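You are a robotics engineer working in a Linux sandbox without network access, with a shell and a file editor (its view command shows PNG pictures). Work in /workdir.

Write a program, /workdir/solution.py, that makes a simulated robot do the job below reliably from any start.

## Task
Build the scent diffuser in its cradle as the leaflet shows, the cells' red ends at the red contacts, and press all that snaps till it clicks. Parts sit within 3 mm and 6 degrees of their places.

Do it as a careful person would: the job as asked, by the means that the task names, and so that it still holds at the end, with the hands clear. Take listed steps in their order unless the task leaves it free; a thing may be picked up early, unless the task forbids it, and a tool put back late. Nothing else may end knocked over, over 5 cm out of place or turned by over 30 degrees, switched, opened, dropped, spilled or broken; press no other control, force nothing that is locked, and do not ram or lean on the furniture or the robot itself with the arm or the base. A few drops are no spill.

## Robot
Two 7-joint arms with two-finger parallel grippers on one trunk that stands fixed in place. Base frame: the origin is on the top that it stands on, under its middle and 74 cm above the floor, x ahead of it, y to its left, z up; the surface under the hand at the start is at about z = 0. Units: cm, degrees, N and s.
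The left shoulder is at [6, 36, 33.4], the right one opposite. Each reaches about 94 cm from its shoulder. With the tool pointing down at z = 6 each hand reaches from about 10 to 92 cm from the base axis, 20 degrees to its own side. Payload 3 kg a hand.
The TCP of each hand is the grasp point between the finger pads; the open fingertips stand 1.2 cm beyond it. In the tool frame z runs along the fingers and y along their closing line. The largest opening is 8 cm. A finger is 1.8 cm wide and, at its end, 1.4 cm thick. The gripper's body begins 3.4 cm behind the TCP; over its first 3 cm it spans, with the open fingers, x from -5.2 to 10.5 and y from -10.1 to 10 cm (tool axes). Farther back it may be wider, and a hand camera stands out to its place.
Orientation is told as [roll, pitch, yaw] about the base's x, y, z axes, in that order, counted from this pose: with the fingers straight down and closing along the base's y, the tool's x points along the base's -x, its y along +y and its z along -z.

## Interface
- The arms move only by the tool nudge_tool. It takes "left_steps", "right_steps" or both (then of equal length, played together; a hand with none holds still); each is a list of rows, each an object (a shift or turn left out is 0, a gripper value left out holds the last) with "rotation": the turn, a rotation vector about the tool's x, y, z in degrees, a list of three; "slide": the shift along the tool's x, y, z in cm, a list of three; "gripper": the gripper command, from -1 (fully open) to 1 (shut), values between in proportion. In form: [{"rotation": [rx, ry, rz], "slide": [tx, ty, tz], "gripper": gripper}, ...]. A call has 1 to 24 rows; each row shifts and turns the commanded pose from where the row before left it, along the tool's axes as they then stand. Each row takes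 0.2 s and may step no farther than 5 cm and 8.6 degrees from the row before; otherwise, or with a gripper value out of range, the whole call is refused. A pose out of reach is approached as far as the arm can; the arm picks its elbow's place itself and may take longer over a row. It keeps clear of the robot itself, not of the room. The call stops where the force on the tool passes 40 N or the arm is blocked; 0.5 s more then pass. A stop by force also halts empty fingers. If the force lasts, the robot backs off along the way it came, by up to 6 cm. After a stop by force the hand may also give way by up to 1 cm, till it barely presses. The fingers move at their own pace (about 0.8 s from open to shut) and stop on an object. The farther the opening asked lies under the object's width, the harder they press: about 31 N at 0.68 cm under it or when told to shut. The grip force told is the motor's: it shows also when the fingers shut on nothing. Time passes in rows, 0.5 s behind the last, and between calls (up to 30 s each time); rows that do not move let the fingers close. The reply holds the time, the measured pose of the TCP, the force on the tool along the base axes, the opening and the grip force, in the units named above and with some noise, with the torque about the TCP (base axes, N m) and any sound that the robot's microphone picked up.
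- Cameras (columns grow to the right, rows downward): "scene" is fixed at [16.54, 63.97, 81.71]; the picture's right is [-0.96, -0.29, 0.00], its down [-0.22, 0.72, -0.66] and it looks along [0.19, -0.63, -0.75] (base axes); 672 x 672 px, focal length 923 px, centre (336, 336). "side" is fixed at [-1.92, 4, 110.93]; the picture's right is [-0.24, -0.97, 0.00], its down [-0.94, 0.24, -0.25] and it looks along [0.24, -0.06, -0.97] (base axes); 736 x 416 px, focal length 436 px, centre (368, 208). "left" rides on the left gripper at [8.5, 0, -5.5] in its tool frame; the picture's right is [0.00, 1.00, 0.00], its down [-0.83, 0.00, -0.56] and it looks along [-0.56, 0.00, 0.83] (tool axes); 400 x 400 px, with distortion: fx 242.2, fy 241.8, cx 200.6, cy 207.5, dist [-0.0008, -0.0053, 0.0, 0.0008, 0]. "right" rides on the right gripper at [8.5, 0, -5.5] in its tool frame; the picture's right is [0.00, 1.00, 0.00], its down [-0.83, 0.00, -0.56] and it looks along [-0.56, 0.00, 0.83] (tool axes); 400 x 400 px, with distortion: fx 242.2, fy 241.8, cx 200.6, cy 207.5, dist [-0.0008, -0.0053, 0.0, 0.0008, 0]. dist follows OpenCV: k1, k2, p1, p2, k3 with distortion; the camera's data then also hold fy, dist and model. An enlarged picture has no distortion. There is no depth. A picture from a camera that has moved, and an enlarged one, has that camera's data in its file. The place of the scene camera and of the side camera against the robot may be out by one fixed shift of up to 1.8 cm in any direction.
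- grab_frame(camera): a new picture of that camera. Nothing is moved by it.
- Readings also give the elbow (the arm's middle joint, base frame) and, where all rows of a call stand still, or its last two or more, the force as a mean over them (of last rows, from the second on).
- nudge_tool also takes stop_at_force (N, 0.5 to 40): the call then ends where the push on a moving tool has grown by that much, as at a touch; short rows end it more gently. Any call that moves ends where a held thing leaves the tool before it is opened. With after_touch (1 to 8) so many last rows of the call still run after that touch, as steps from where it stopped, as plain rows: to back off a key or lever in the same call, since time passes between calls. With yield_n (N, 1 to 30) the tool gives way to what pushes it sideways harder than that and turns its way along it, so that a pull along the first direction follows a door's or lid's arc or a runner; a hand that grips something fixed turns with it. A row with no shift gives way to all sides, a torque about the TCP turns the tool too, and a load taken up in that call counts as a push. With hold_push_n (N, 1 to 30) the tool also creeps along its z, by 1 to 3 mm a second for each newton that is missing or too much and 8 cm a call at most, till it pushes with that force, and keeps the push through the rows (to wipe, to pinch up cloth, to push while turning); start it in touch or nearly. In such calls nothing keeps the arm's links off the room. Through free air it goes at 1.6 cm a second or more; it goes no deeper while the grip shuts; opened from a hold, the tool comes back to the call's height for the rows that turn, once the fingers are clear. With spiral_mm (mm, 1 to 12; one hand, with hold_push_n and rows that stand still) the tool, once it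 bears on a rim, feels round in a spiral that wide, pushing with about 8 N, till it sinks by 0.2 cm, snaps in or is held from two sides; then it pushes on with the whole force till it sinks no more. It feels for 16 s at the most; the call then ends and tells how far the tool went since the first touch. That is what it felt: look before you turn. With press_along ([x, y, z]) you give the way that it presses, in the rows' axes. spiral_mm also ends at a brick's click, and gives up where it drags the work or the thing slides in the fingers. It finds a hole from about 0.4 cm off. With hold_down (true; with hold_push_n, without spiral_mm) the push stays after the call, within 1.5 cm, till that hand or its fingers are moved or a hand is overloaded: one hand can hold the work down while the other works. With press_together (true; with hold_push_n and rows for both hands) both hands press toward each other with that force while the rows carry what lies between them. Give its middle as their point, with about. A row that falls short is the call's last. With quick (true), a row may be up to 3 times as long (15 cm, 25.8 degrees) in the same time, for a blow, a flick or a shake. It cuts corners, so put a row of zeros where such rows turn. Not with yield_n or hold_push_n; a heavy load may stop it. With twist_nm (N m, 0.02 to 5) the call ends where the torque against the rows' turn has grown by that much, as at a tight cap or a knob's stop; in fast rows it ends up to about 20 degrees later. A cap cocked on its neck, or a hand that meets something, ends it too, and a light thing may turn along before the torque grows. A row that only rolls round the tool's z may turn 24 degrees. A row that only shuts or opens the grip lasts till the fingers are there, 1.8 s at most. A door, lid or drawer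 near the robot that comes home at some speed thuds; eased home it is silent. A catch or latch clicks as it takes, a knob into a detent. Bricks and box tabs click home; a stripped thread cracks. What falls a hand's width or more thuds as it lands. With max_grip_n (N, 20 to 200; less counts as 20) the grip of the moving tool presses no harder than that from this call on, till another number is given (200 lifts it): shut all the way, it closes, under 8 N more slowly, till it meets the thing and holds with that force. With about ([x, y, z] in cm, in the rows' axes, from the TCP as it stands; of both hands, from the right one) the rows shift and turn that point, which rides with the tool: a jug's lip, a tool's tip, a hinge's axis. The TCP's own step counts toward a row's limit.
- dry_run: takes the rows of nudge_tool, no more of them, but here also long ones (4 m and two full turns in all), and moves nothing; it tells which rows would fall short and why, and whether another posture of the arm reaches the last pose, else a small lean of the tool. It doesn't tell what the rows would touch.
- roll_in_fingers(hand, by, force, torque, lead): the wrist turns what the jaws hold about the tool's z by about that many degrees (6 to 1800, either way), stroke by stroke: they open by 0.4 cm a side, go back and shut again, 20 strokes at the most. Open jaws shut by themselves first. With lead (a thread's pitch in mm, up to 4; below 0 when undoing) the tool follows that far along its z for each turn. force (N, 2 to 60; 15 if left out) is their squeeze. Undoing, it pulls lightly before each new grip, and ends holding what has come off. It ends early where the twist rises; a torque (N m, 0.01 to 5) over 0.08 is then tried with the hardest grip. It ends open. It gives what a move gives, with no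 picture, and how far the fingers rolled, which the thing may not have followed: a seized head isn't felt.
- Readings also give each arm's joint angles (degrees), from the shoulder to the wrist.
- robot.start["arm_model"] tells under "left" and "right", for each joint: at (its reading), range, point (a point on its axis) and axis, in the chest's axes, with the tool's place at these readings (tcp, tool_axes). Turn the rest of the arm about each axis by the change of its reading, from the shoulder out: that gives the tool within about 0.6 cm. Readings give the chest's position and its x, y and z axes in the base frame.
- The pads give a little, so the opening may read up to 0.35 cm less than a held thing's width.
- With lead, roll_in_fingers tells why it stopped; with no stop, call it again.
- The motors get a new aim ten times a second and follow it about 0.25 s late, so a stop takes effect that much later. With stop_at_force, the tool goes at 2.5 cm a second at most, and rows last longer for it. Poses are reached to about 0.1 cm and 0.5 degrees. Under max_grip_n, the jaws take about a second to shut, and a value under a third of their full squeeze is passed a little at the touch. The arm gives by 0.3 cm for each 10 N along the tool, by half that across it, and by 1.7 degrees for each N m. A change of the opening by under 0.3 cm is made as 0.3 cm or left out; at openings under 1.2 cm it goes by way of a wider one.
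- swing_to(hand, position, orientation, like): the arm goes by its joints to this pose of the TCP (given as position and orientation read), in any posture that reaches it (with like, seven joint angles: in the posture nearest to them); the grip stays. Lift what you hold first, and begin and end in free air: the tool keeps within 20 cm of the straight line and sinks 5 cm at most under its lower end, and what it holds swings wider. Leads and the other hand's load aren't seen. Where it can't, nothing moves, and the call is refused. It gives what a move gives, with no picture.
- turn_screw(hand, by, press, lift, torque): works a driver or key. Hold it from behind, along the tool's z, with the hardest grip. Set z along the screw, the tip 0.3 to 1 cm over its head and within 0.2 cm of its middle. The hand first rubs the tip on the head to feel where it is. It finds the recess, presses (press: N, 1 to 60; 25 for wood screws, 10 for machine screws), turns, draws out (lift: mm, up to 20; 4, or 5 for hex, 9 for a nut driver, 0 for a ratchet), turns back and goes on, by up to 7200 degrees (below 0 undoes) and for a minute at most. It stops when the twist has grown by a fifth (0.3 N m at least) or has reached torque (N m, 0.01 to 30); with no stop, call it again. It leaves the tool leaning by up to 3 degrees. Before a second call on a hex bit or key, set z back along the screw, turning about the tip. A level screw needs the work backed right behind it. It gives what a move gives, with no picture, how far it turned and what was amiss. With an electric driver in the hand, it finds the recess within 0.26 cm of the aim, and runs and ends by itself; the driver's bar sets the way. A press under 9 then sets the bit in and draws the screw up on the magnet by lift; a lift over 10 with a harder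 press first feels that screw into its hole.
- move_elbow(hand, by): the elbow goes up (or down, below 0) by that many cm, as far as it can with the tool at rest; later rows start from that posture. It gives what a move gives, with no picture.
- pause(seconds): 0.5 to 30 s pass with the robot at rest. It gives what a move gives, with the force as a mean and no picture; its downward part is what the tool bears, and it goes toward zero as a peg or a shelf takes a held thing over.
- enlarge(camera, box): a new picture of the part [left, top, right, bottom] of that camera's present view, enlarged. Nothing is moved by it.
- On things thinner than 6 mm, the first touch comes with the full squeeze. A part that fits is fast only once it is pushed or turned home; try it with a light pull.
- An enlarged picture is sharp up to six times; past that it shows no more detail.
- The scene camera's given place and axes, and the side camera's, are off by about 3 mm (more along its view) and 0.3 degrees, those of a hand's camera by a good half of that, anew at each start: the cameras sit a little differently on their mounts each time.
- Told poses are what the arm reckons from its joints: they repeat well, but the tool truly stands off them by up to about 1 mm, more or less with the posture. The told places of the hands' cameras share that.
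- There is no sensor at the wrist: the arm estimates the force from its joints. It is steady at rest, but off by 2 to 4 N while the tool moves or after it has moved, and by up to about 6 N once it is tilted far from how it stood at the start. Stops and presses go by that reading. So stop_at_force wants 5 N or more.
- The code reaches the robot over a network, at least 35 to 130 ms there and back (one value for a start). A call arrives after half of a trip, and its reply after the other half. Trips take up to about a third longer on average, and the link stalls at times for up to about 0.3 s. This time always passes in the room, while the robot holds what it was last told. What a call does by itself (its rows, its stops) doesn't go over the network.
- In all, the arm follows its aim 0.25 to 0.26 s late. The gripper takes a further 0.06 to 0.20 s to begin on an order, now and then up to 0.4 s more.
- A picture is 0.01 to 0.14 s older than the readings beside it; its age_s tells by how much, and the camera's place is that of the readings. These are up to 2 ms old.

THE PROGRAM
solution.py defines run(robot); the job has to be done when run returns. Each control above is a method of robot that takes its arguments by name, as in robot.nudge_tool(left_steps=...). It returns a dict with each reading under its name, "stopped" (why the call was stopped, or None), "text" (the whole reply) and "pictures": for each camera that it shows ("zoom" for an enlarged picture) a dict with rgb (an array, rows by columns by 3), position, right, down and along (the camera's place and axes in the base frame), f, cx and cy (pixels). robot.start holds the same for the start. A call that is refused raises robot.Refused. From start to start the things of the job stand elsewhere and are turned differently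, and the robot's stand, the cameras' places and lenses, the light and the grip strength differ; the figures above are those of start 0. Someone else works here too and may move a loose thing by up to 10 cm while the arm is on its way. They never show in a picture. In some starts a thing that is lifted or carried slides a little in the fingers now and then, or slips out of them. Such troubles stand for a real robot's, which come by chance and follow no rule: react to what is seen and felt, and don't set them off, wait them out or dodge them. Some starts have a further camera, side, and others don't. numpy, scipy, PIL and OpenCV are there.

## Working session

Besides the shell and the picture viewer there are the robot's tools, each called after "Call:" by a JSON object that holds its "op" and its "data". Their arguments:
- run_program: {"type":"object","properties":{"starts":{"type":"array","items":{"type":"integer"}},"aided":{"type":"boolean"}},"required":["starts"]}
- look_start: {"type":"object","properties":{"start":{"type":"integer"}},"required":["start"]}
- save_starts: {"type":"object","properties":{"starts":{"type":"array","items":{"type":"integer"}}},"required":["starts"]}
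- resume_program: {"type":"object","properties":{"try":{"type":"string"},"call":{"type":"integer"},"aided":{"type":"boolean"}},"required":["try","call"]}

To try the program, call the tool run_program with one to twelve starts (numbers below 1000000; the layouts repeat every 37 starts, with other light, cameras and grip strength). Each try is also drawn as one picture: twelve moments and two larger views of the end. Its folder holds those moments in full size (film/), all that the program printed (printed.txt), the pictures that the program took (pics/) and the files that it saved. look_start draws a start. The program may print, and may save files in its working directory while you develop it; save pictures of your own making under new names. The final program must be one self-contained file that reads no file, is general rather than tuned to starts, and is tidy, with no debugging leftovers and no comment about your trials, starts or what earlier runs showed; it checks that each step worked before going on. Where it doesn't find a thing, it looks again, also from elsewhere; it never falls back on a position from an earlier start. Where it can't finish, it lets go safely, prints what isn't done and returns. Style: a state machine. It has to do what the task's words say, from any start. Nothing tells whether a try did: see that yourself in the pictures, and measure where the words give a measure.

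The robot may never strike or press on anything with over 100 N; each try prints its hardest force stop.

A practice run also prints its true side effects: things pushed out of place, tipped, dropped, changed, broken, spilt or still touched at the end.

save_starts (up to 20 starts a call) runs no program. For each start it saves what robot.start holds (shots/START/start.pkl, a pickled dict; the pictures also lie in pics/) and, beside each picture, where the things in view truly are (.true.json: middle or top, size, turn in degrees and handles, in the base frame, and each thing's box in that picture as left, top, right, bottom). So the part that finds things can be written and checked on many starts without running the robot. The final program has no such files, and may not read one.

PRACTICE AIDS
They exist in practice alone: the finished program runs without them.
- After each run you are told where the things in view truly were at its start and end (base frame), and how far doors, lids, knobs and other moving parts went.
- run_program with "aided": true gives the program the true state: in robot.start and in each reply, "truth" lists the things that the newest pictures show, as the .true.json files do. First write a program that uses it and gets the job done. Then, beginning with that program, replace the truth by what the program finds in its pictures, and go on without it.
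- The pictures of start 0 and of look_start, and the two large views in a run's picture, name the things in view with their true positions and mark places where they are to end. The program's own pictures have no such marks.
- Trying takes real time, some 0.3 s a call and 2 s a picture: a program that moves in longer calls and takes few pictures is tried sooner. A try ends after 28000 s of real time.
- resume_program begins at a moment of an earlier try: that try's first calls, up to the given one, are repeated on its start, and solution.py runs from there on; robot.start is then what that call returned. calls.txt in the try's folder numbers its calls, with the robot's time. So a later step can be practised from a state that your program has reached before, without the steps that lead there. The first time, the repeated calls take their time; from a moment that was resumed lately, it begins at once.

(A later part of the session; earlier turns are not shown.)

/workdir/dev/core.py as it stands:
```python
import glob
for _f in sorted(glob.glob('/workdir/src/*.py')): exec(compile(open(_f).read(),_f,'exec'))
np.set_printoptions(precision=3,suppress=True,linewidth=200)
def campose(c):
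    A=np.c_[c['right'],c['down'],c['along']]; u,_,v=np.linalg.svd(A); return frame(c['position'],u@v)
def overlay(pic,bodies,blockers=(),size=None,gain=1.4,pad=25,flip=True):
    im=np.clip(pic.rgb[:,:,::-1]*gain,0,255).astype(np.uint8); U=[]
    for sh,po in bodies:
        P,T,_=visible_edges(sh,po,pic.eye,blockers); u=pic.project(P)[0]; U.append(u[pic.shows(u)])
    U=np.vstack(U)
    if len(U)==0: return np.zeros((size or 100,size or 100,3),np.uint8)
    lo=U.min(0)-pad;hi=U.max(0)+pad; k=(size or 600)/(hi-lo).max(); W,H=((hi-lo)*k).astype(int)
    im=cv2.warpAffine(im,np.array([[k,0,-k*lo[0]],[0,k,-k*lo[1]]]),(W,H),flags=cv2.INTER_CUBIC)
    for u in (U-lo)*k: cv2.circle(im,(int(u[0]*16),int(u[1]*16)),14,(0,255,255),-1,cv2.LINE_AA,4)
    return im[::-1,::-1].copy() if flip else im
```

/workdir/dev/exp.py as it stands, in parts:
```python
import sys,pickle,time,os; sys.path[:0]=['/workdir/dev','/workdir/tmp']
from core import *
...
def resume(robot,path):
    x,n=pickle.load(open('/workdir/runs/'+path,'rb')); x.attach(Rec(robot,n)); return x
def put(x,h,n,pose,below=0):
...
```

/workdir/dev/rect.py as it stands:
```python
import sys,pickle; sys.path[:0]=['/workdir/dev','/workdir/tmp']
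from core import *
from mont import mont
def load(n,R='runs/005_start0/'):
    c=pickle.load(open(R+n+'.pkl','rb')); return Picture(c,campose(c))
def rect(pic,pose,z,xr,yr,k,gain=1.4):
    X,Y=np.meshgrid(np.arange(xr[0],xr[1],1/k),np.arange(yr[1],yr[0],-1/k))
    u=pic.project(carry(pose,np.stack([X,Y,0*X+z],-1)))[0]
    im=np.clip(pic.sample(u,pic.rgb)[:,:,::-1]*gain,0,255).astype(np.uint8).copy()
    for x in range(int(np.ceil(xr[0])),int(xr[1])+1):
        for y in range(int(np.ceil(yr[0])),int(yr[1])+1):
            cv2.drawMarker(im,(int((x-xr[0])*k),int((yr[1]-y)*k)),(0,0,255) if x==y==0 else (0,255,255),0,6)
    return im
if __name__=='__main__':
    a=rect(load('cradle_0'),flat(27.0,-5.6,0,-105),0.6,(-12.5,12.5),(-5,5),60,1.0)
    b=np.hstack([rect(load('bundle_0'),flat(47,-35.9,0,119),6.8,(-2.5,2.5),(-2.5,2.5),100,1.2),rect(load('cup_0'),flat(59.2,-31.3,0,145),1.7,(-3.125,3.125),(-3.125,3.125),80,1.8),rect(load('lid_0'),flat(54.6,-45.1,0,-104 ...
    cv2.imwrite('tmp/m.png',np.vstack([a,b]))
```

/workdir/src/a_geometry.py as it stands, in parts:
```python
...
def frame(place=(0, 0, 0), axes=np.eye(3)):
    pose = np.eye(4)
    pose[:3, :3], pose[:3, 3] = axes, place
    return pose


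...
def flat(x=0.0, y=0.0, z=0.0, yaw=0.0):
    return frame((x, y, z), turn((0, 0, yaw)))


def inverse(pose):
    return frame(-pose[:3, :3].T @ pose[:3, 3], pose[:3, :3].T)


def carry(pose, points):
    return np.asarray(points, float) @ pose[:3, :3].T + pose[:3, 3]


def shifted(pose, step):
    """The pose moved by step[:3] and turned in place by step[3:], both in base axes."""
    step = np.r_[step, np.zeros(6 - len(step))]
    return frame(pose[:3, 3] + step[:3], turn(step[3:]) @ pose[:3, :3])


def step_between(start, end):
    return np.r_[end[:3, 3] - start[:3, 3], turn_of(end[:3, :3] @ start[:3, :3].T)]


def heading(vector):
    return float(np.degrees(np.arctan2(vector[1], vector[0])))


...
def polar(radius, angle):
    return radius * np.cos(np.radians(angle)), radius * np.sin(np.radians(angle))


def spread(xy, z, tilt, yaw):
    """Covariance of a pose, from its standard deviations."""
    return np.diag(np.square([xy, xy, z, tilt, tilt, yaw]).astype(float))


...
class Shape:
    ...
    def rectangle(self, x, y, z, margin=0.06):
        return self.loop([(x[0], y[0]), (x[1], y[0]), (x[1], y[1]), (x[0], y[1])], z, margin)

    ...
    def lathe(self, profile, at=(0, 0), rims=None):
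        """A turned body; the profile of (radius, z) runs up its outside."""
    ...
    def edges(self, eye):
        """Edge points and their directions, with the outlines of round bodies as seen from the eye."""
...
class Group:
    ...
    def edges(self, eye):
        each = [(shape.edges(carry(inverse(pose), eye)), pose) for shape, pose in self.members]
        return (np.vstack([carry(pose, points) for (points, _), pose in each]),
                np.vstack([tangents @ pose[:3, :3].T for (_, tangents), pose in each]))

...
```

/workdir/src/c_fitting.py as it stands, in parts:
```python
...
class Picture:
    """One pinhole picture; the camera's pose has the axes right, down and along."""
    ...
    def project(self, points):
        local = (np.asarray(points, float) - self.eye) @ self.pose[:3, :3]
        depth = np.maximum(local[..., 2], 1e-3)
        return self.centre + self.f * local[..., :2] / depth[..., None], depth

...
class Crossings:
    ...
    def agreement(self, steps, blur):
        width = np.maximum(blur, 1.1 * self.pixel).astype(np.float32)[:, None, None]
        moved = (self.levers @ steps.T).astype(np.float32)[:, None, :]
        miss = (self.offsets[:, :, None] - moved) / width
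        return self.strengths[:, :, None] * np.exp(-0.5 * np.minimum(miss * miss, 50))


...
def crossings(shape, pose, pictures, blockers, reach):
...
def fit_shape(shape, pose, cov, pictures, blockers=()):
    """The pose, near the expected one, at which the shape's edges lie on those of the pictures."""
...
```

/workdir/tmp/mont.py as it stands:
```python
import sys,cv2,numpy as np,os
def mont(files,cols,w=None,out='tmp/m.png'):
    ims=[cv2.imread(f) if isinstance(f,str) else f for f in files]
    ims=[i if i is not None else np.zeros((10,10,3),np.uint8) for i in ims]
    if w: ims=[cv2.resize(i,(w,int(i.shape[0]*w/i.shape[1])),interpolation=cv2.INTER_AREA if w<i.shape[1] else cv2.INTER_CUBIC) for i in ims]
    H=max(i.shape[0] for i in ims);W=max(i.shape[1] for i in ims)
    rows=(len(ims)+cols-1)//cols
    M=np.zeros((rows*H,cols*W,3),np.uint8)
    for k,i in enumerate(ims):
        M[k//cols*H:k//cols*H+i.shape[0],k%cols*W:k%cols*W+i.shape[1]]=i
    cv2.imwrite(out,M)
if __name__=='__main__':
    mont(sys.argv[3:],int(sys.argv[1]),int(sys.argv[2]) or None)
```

View /workdir/tmp/m.png

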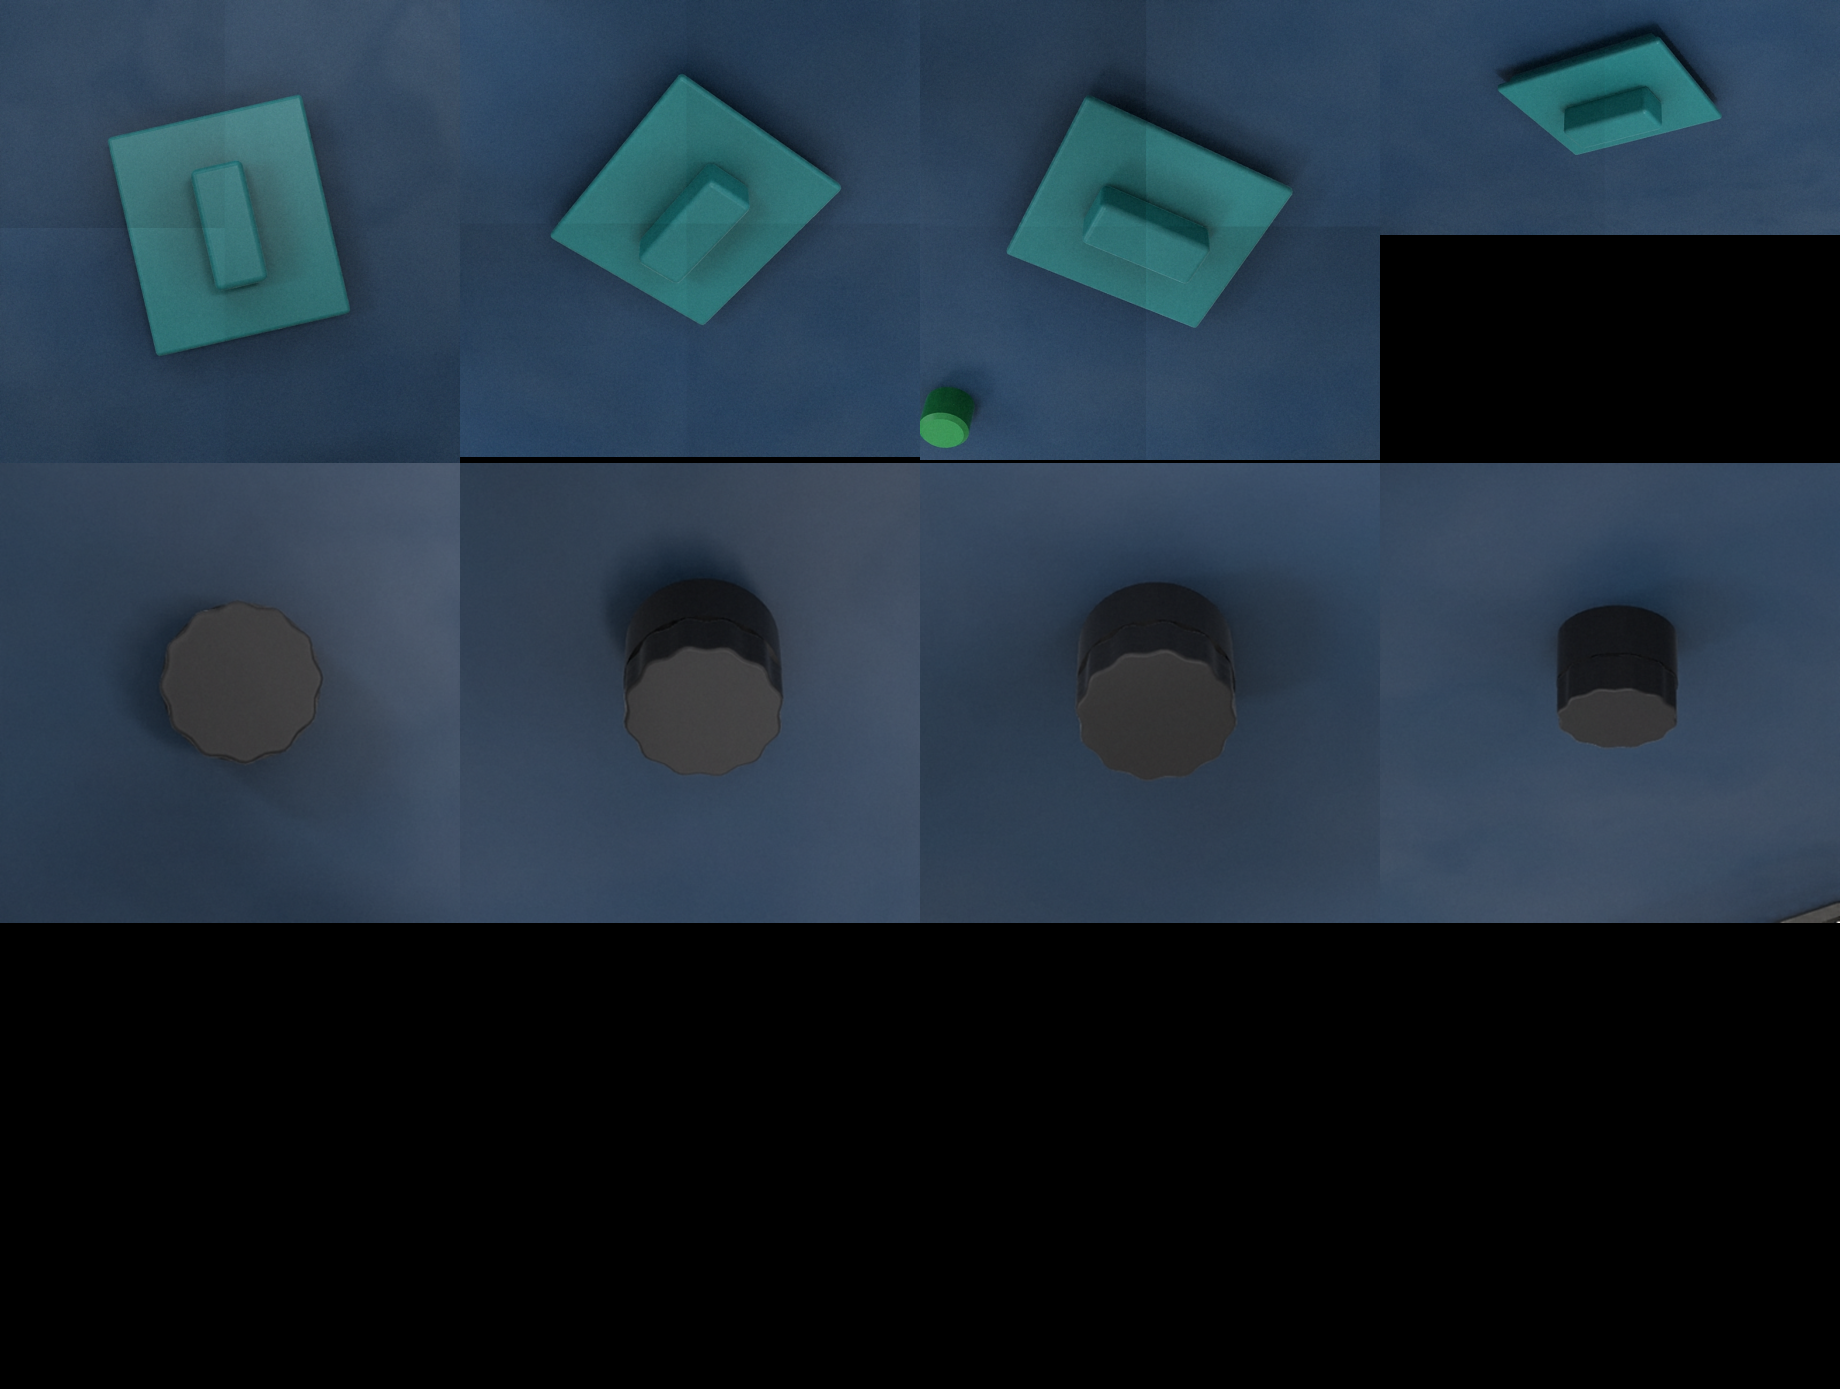

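```bash
cd /workdir; sed -n 60,124p dev/pfit.py; tail -4 runs/017_start0/calls.txt | cut -c1-600; python3 - <<'E'
import pickle
T=pickle.load(open('tmp/allt.pkl','rb'))
seen={}
for s in (T.values() if isinstance(T,dict) else T):
    for t in (s.values() if isinstance(s,dict) else s):
        for t in (t if isinstance(t,list) else [t]):
            seen.setdefault(t['name'],set()).add((tuple(t['size']),tuple(t.get('foot_top_z',()))))
for k,v in seen.items(): print(k,list(v)[:3],len(v))
E
```

```text
def lid(p):
    s=Shape(.12).lathe([(0,0),(p.r0,0),(p.r0,p.z0),(p.r,p.z0),(p.r,p.z1),(p.r2,p.h),(0,p.h)],rims=(3,4,5))
    for b in S: five(s,[(p.x0,b*p.y0),(p.x1,b*p.y1)],p.h)
    for k in range(5): s.arc(p.ra,p.h,start=72*k-19,end=72*k+19)
    return s
def bundle(p):
    s=Shape(.1)
    for b in S:
        five(s,[(p.x0,b*p.y0),(p.x1,b*p.y1)],p.h); five(s,[(p.u0,b*p.v0),(p.u1,b*p.v1)],p.h)
        for z in (p.h,p.zc): five(s,[(p.a0,0),(p.a1,b*.5),(p.a2,b*.95)],z)
        five(s,[(p.b0,0),(p.b1,b*.45),(p.b2,b*.85)],p.h)
        five(s,[(p.c0,0),(p.c1,b*.45),(p.c2,b*.85)],p.zb)
    s.arc(p.rb,p.z1).arc(p.rb,p.z2)
    s.cones+=[(0,0,1.8,.6,1.8,p.zc),(0,0,1.95,p.zc,1.95,p.h),(0,0,1.95,p.h,0,p.h)]
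    return s
def sleeve(p):
    s=Shape(.15); 
    for z in pm(p.h): s.arc(p.r,z).arc(p.ri,z)
    s.flanks.append((0,0,p.r,-p.h,p.r,p.h)); return s
def cell(p):
    return Shape(.1).lathe([(0,-p.a),(p.r,-p.a),(p.r,p.m),(p.r,p.b),(0,p.b)])
LIE=turn((0,90,0))
J=dict(
chassis=(chassis,flat(15.5,13.9,0,118),dict(L=8.8,W=2.9,h=.7,l=8.5,w=2.55,h2=.95,br=.38,bz=1.25,fx=5.5,fp=1.6,pr=.18,pz=2.9,sz=1.65,sx=1.6,sy=1.7,qz=2.4,r0=-3.0,r1=-2.8,c0=.5,c1=1.7,rz=2.6,s0=-8.3,s1=-8.1,rz2=2.9,k0=-6.8,k1=-4.2,kw=.25,y0=.07,y1=.35,y2=1.85,y3=2.13,kz0=1.45,kz=2.25)),
cover=(cover,flat(30.3,-39.5,0,75),dict(L=8.8,W=2.9,h=3.0,x0=-8.0,x1=-3.2,wy=2.08,ro=2.31,ri=2.15,rz=3.4,gx=5.5,gr=1.5,kr=.41,ky=.8,hr=.33,hx=1.1,hy=-1.3,dr=.26,dy=-2.45)),
cradle=(cradle,flat(29.26,-5.97,0,-90),dict(L=9.5,W=3.55,h=.5,l=8.85,w=2.95,x0=5.6,t0=9.05,t1=9.5,z=1.2,tw=1.15,T=11.4,th=.35,br=.45,bz=.65,bx=10.45,x1=5.8,x2=8.6,u0=3.15,u1=3.5)),
fan=(fan,flat(48.7,.5,0,138),dict(L=2,h=1,r=1.7,hub=.72,hz=.95,hr=.2,hx=1.6)),
board=(board,flat(31.3,12.1,0,-80),dict(L=2.2,W=2.3,h=.16,pw=.65,py=.8,pz=1.1,sr=.3,top=2.8,top2=2.8,hr=.2,hx=1.6,hy=1.7,kx=1.1,ky=-1.3,kw=.42,kz=.9,kr=.22)),
hatch=(hatch,flat(53.3,27.6,0,-177),dict(L=2.65,W=2.35,z0=.6,h=.8,l=1.25,w=.5,top=1.6)),
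retainer=(button,flat(42.5,-5.5,0),dict(r=.6,z=.78,r2=.48,h=.9)),
red=(button,flat(36.6,-.7,0),dict(r=.7,z=.98,r2=.58,h=1.1)),
knob=(knob,flat(47.1,-11.5,0),dict(r=.93,h=1.5)),
cup=(cup,flat(59.2,-31.3,0,145),dict(r=2.75,z1=2.0,r2=2.5,z2=3.15,r3=2.38,h=3.3,r4=2.28,r5=2.15,z3=3.15,z4=1.7,so=.65,si=.35,sz=1.7,sr=1.13)),
lid=(lid,flat(54.6,-45.1,0,-104),dict(r0=2.4,z0=.6,r=2.75,z1=1.7,r2=2.47,h=2.0,x0=.68,y0=.13,x1=1.35,y1=.62,ra=1.65)),
bundle=(bundle,flat(47,-35.9,0,119),dict(h=6.8,zc=5.9,x0=.3,y0=.18,x1=1.6,y1=1.1,u0=.45,v0=.08,u1=1.55,v1=.9,a0=2.0,a1=1.95,a2=1.82,b0=1.85,b1=1.81,b2=1.71,c0=1.9,c1=1.86,c2=1.75,zb=.6,rb=2.0,z1=3.1,z2=3.35)),
sleeve=(sleeve,frame((43.7,-20,2.8),turn((0,0,46))@LIE),dict(r=2.8,ri=2.6,h=3.4)),
cell=(cell,frame((43,8.9,.7),turn((0,0,102))@LIE),dict(r=.7,a=2.5,m=1.3,b=2.4)),
)
def pfit(name,pics=None,fixed=(),iters=6,spec=None,cov0=None):
    f,pose,par=spec or J[name]; keys=[k for k in par if k not in fixed]; x0=np.array([par[k] for k in keys],float); x=x0.copy()
    pics=pics or [load(f'{name}_{i}') for i in range(4)]
    mk=lambda x:f(NS(**{**par,**dict(zip(keys,x))}))
    cov=spread(.2,.12,.2,1.0) if cov0 is None else cov0
    poses=[pose]*len(pics); n=len(keys)
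    for it in range(iters):
        sh=mk(x); H=np.zeros((n+6*len(pics),)*2); g=np.zeros(len(H)); sup=[]
        H[:n,:n]+=np.eye(n)/.1**2; g[:n]+=(x0-x)/.1**2
        shs=[mk(x+1e-4*e) for e in np.eye(n)]
        for v,pic in enumerate(pics):
            if it<2: F=fit_shape(sh,pose,cov,[pic]); poses[v]=F.pose
            cr=crossings(sh,poses[v],[pic],(),.25); eye=carry(inverse(poses[v]),pic.eye); P=sh.edges(eye)[0]
            D=np.stack([(((q.edges(eye)[0]-P)[cr.index]@poses[v][:3,:3].T)*cr.levers[:,:3]).sum(1)/1e-4 if len(q.edges(eye)[0])==len(P) else np.zeros(len(cr.index)) for q in shs],1)
            blur=max(.07*.65**it,.018); ag=cr.agreement(np.zeros((1,6)),blur)[:,:,0]; b=ag.argmax(1); r=np.arange(len(b)); w=ag[r,b]/.02**2
            A=np.zeros((len(b),len(H))); A[:,:n]=D; A[:,n+6*v:n+6*v+6]=cr.levers
            H+=A.T*w@A; g+=A.T*w@cr.offsets[r,b]; I=np.linalg.inv(cov); sl=slice(n+6*v,n+6*v+6); H[sl,sl]+=I*10; g[sl]+=10*I@step_between(poses[v],pose); sup.append(round(float(ag[r,b].mean()),2))
        d=np.linalg.solve(H,g); x=x+d[:n]; poses=[shifted(p,d[n+6*v:n+6*v+6]) for v,p in enumerate(poses)]
    print(name,sup,' '.join(f'{k}={v:.3f}' for k,v in zip(keys,x)))
    print('   ',[step_between(pose,p).round(2).tolist() for p in poses])
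    return [overlay(pic,[(mk(x),p)],size=SIZE) for pic,p in zip(pics,poses)]
SIZE=400
FIX=dict(chassis=('L',),cover=('L',),fan=('L',),board=('L',),hatch=('L','top'),retainer=('r',),red=('r',),knob=('h',),cup=('r',),lid=('h',),bundle=('h',),sleeve=('h',),cell=('a',),cradle=())
if __name__=='__main__':
    SIZE=int(sys.argv[1]); ims=[]
    for n in sys.argv[3:]: ims+=pfit(n,fixed=FIX[n],iters=9)
    mont(ims,int(sys.argv[2]))
507 481.9 s nudge_tool
508 482.7 s nudge_tool
509 483.5 s nudge_tool
510 485.6 s nudge_tool
diffuser chassis [((17.6, 5.8, 3.1), (0.0, 3.1))] 1
small fan [((4.0, 4.0, 1.0), (0.0, 1.0))] 1
circuit board [((4.4, 4.6, 2.8), (0.0, 2.8))] 1
filter pad [((4.0, 4.0, 0.9), (0.0, 0.9))] 1
scented tube bundle [((4.0, 4.1, 6.8), (0.0, 6.8))] 1
fan retainer [((1.2, 1.2, 0.9), (0.0, 0.9))] 1
battery cell [((5.0, 1.4, 1.4), (0.0, 1.4)), ((5.0, 1.4, 1.4), (0.7, 2.1)), ((5.0, 1.4, 1.4), (0.1, 1.9))] 6
diffuser cover [((17.6, 5.8, 3.4), (0.0, 3.4))] 1
battery hatch [((5.3, 4.7, 1.6), (0.0, 1.6))] 1
speed knob [((1.9, 1.9, 1.5), (0.0, 1.5))] 1
green key cap [((1.4, 1.4, 1.1), (0.0, 1.1))] 1
red key cap [((1.4, 1.4, 1.1), (0.0, 1.1))] 1
turret cup [((5.5, 5.5, 3.3), (0.0, 3.3))] 1
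clear sleeve [((5.6, 5.6, 6.8), (0.0, 5.6))] 1
```

```bash
cd /workdir; cat > dev/refine.py <<'E'
import sys,pickle,glob; sys.path[:0]=['/workdir/dev','/workdir/tmp']
from core import *
from mont import mont
from types import SimpleNamespace as NS
c,s=polar(1,34.216)
NOM=frame((8.5,0,-5.5),np.array([[0,1,0],[-c,0,-s],[-s,0,c]]).T)
M=shifted(NOM,[-0.008,-0.129,-0.033,-0.013,-0.221,0.053])
def cal(n,pose):
    out=[]
    for i in range(4):
        c=pickle.load(open(f'/workdir/runs/005_start0/{n}_{i}.pkl','rb')); out.append(([Picture(c,campose(c)@inverse(NOM)@M)],pose,[]))
    return out
def saved(pattern):
    out=[]
    for f in sorted(glob.glob('/workdir/runs/'+pattern)):
        n,pose,cov,F,pics,bl=pickle.load(open(f,'rb')); out.append(([Picture(p,p['pose']) for p in pics],F.pose,bl))
    return out
def refine(f,par,views,fixed=(),iters=9,cov=spread(.1,.03,.1,.5),z=None,size=450,start=.07,sd=.1):
    keys=[k for k in par if k not in fixed]; x0=np.array([par[k] for k in keys],float); x=x0.copy(); n=len(keys)
    mk=lambda x:f(NS(**{**par,**dict(zip(keys,x))}))
    prior=[v[1].copy() for v in views]
    if z is not None: prior=[flat(*p[:2,3],z,heading(p[:3,0])) for p in prior]
    poses=list(prior); I=np.linalg.inv(cov)
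    for it in range(iters):
        sh=mk(x); H=np.zeros((n+6*len(views),)*2); g=np.zeros(len(H)); sup=[]
        H[:n,:n]+=np.eye(n)/sd**2; g[:n]+=(x0-x)/sd**2
        shs=[mk(x+1e-4*e) for e in np.eye(n)]
        for v,(pics,_,bl) in enumerate(views):
            if it<1: poses[v]=fit_shape(sh,prior[v],cov,pics,bl).pose
            cr=crossings(sh,poses[v],pics,bl,.25); eye=carry(inverse(poses[v]),pics[0].eye); P=sh.edges(eye)[0]; D=[]
            for q in shs:
                Q=q.edges(eye)[0]; D.append((((Q-P)[cr.index]@poses[v][:3,:3].T)*cr.levers[:,:3]).sum(1)/1e-4 if len(Q)==len(P) else np.zeros(len(cr.index)))
            blur=max(start*.7**it,.016); ag=cr.agreement(np.zeros((1,6)),blur)[:,:,0]; b=ag.argmax(1); r=np.arange(len(b)); w=ag[r,b]/.02**2
            A=np.zeros((len(b),len(H))); A[:,:n]=np.stack(D,1); A[:,n+6*v:n+6*v+6]=cr.levers
            H+=A.T*w@A; g+=A.T*w@cr.offsets[r,b]; sl=slice(n+6*v,n+6*v+6); H[sl,sl]+=I*10; g[sl]+=10*I@step_between(poses[v],prior[v]); sup.append(round(float(ag[r,b].mean()),2))
        d=np.linalg.solve(H,g); x=x+d[:n]; poses=[shifted(p,d[n+6*v:n+6*v+6]) for v,p in enumerate(poses)]
    print(sup,'\n',','.join(f'{k}={v:.3f}' for k,v in zip(keys,x)))
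    print('   ',[np.r_[p[:3,3],heading(p[:3,0])].round(2).tolist() for p in poses])
    return mk(x),poses,[overlay(pic,[(mk(x),p)],bl,size=size) for (pics,_,bl),p in zip(views,poses) for pic in pics]
pm=both
def bevel(s,x,y,z,c,foot=True):
    s.box(x,y,(z[0],z[1]-c),foot=foot,posts=z[1]-z[0]>.5); return s.rectangle((x[0]+c,x[1]-c),(y[0]+c,y[1]-c),z[1])
E
cat > tmp/t.py <<'E'
import sys; sys.path[:0]=['/workdir/dev']
from refine import *
def hatch(p):
    s=Shape(.12); bevel(s,pm(p.L),pm(p.W),(p.z0,p.h),p.c); return bevel(s,pm(p.l),pm(p.w),(p.h,p.top),p.c2)
a=refine(hatch,dict(L=2.65,W=2.35,z0=.45,h=.7,c=.05,l=1.35,w=.6,top=1.6,c2=.1),cal('hatch',flat(53.3,27.6,0,-177))+saved('017*/*table_hatch.pkl'),fixed=('top',),z=0)
def knob(p): return Shape(.08).lathe([(0,0),(p.r,0),(p.r,p.z),(p.r2,p.z),(p.r2,p.h),(0,p.h)],rims=(1,2,4))
b=refine(knob,dict(r=.92,z=.9,r2=.92,h=1.5),cal('knob',flat(47.1,-11.5,0,0)),fixed=('h',),z=0)
mont(a[2][:4]+b[2],4)
E
python3 tmp/t.py
```

```text
[0.77, 0.69, 0.72, 0.63, 0.76] 
 L=2.632,W=2.334,z0=0.499,h=0.642,c=0.001,l=1.349,w=0.596,c2=0.084
    [[53.23, 27.46, -0.02, -177.23], [53.17, 27.45, -0.02, -177.26], [53.14, 27.46, 0.01, -177.17], [53.23, 27.4, 0.01, -177.33], [53.24, 27.55, -0.03, -177.16]]
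[0.66, 0.61, 0.56, 0.69] 
 r=0.922,z=0.919,r2=0.909
    [[47.07, -11.51, -0.0, -0.0], [47.07, -11.51, -0.0, 0.0], [47.08, -11.52, -0.0, -0.0], [47.04, -11.48, -0.01, 0.0]]
```

View /workdir/tmp/m.png

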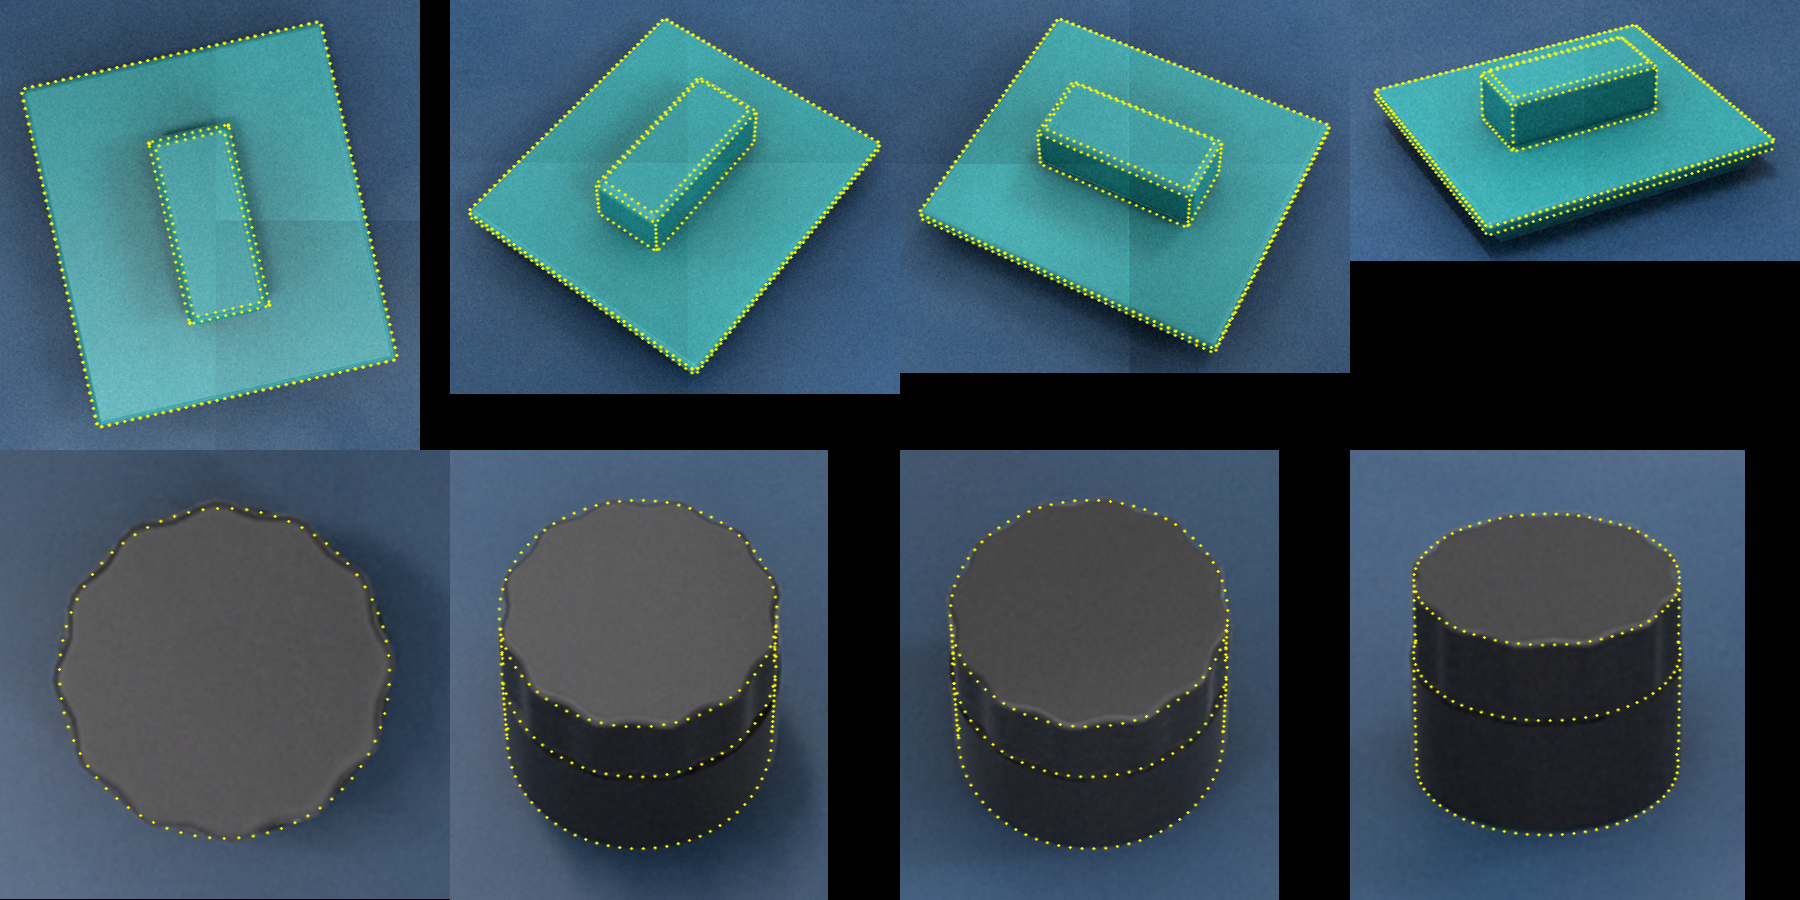

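```bash
cd /workdir; ls runs/01[1237]*/*.pkl | grep -E "chassis|cover|cradle" | tr '\n' ' '; cat > tmp/t.py <<'E'
import sys; sys.path[:0]=['/workdir/dev']
from refine import *
import pfit
def cover(p):
    s=Shape().box(pm(p.L),pm(p.W),(0,p.h)).rectangle((p.x0,p.x1),pm(p.wy),p.h)
    s.lathe([(p.ro,p.h),(p.ro,p.rz),(p.ro2,p.top),(p.ri,p.top),(p.ri2,p.rz2),(p.ri2,p.h)],(p.gx,0),rims=range(6)).arc(p.gr,p.h,(p.gx,0)).arc(p.kr,p.h,(0,p.ky))
    for a in SIDES: s.arc(p.hr,p.h,(a*p.hx,p.hy)).arc(p.dr,p.h,(a*p.hx,p.dy))
    return s
a=refine(cover,dict(L=8.8,W=2.9,h=2.92,x0=-8.0,x1=-3.2,wy=2.08,ro=2.33,ro2=2.3,ri=2.17,ri2=2.08,rz=3.27,rz2=3.27,top=3.4,gx=5.5,gr=1.5,kr=.41,ky=.8,hr=.33,hx=1.1,hy=-1.3,dr=.26,dy=-2.45),saved('017*/*table_cover.pkl')+cal('cover',flat(30.3,-39.5,0,75)),fixed=('L',),z=0,size=600)
v=cal('cover',flat())
ims=[]
for k in (1,3):
    p=v[k][0][0]; po=a[1][2+k]; u=p.project(carry(po,[5.5,0,3]))[0].astype(int); r=int(3.2*p.f/p.project(carry(po,[5.5,0,3]))[1])
    ims.append(cv2.resize(p.rgb[max(0,u[1]-r):u[1]+r,max(0,u[0]-r):u[0]+r,::-1][::-1,::-1],(600,600),interpolation=cv2.INTER_CUBIC))
mont(a[2][-4:]+ims,3)
E
python3 tmp/t.py
```

```text
runs/011_start0/00_check_chassis.pkl runs/011_start0/00_far_cradle.pkl runs/011_start0/00_lift_chassis.pkl runs/011_start0/00_near_chassis.pkl runs/011_start0/00_table_chassis.pkl runs/011_start0/01_far_chassis.pkl runs/011_start0/01_near_chassis.pkl runs/011_start0/02_far_chassis.pkl runs/011_start0/02_near_chassis.pkl runs/012_start0/03_far_chassis.pkl runs/012_start0/03_near_chassis.pkl runs/012_start0/04_far_chassis.pkl runs/012_start0/04_near_chassis.pkl runs/012_start0/05_far_chassis.pkl runs/012_start0/05_near_chassis.pkl runs/013_start0/06_far_chassis.pkl runs/013_start0/06_near_chassis.pkl runs/017_start0/07_lift_cover.pkl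 runs/017_start0/07_put_cover.pkl runs/017_start0/07_table_cover.pkl runs/017_start0/08_check_cover.pkl runs/017_start0/08_far_chassis.pkl runs/017_start0/08_lift_cover.pkl runs/017_start0/08_near_cover.pkl runs/017_start0/08_table_cover.pkl [0.78, 0.79, 0.77, 0.81, 0.8, 0.76] 
 W=2.903,h=2.858,x0=-7.984,x1=-3.205,wy=2.084,ro=2.317,ro2=2.215,ri=2.215,ri2=2.037,rz=3.199,rz2=3.257,top=3.351,gx=5.496,gr=1.477,kr=0.399,ky=0.798,hr=0.319,hx=1.098,hy=-1.296,dr=0.251,dy=-2.453
    [[30.23, -39.6, -0.04, 75.03], [32.87, 17.98, 0.0, -179.85], [30.27, -39.48, -0.04, 74.93], [30.32, -39.47, -0.03, 74.86], [30.31, -39.56, -0.01, 74.95], [30.27, -39.45, 0.04, 74.9]]
```

View /workdir/tmp/m.png

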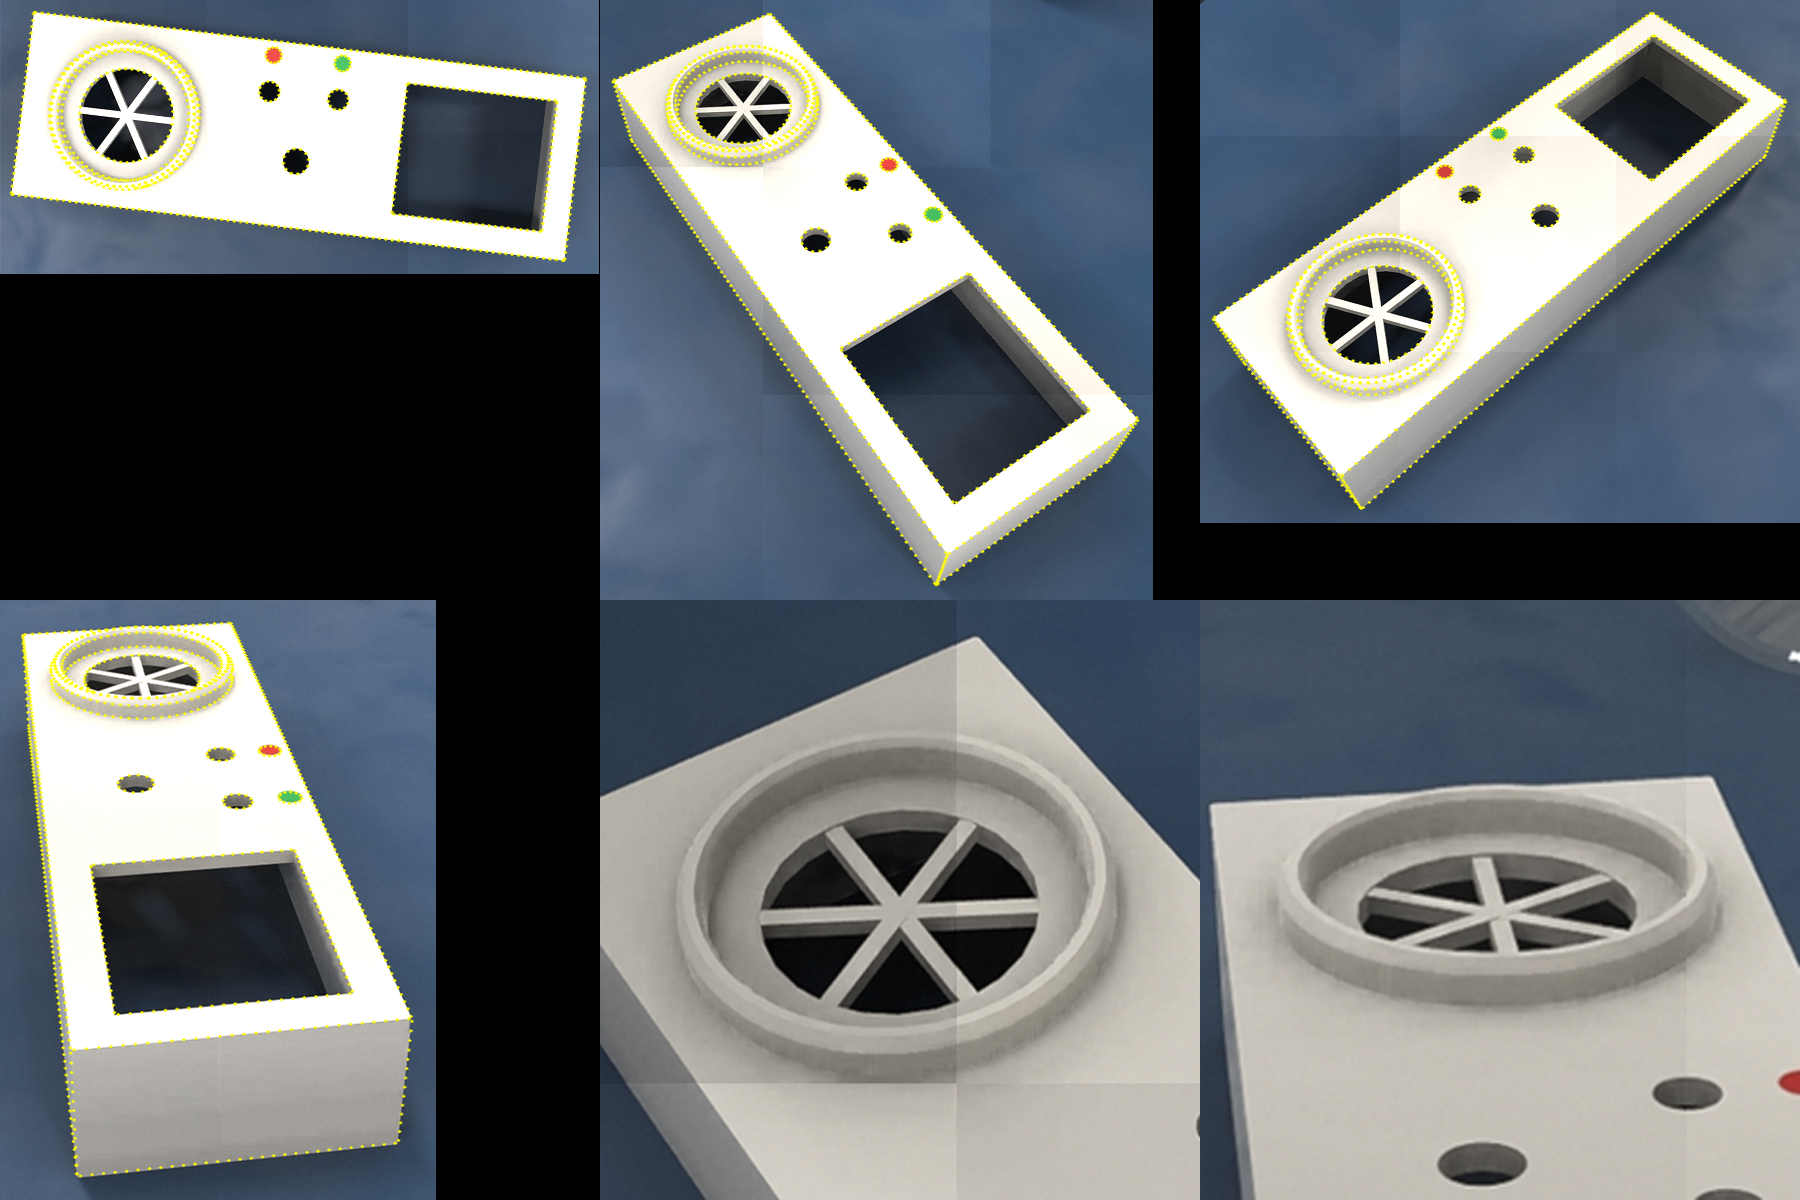

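```bash
cd /workdir; cat > tmp/t.py <<'E'
import sys; sys.path[:0]=['/workdir/dev']
from refine import *
v=cal('chassis',flat(15.5,13.9,0,118))
ims=[]
for k in range(4):
    p=v[k][0][0]; po=v[k][1]
    for at in ([-5.6,0,1.5],[3.5,0,1.5]):
        u=p.project(carry(po,at))[0].astype(int); r=int((3.6 if at[0]<0 else 5.3)*p.f/p.project(carry(po,at))[1])
        ims.append(cv2.resize(np.clip(p.rgb[max(0,u[1]-r):u[1]+r,max(0,u[0]-r):u[0]+r,::-1][::-1,::-1]*1.7,0,255).astype(np.uint8),(620,620),interpolation=cv2.INTER_CUBIC))
mont([ims[i] for i in (2,4,6,3,5,7)],3)
E
python3 tmp/t.py
```

```text
(no output)
```

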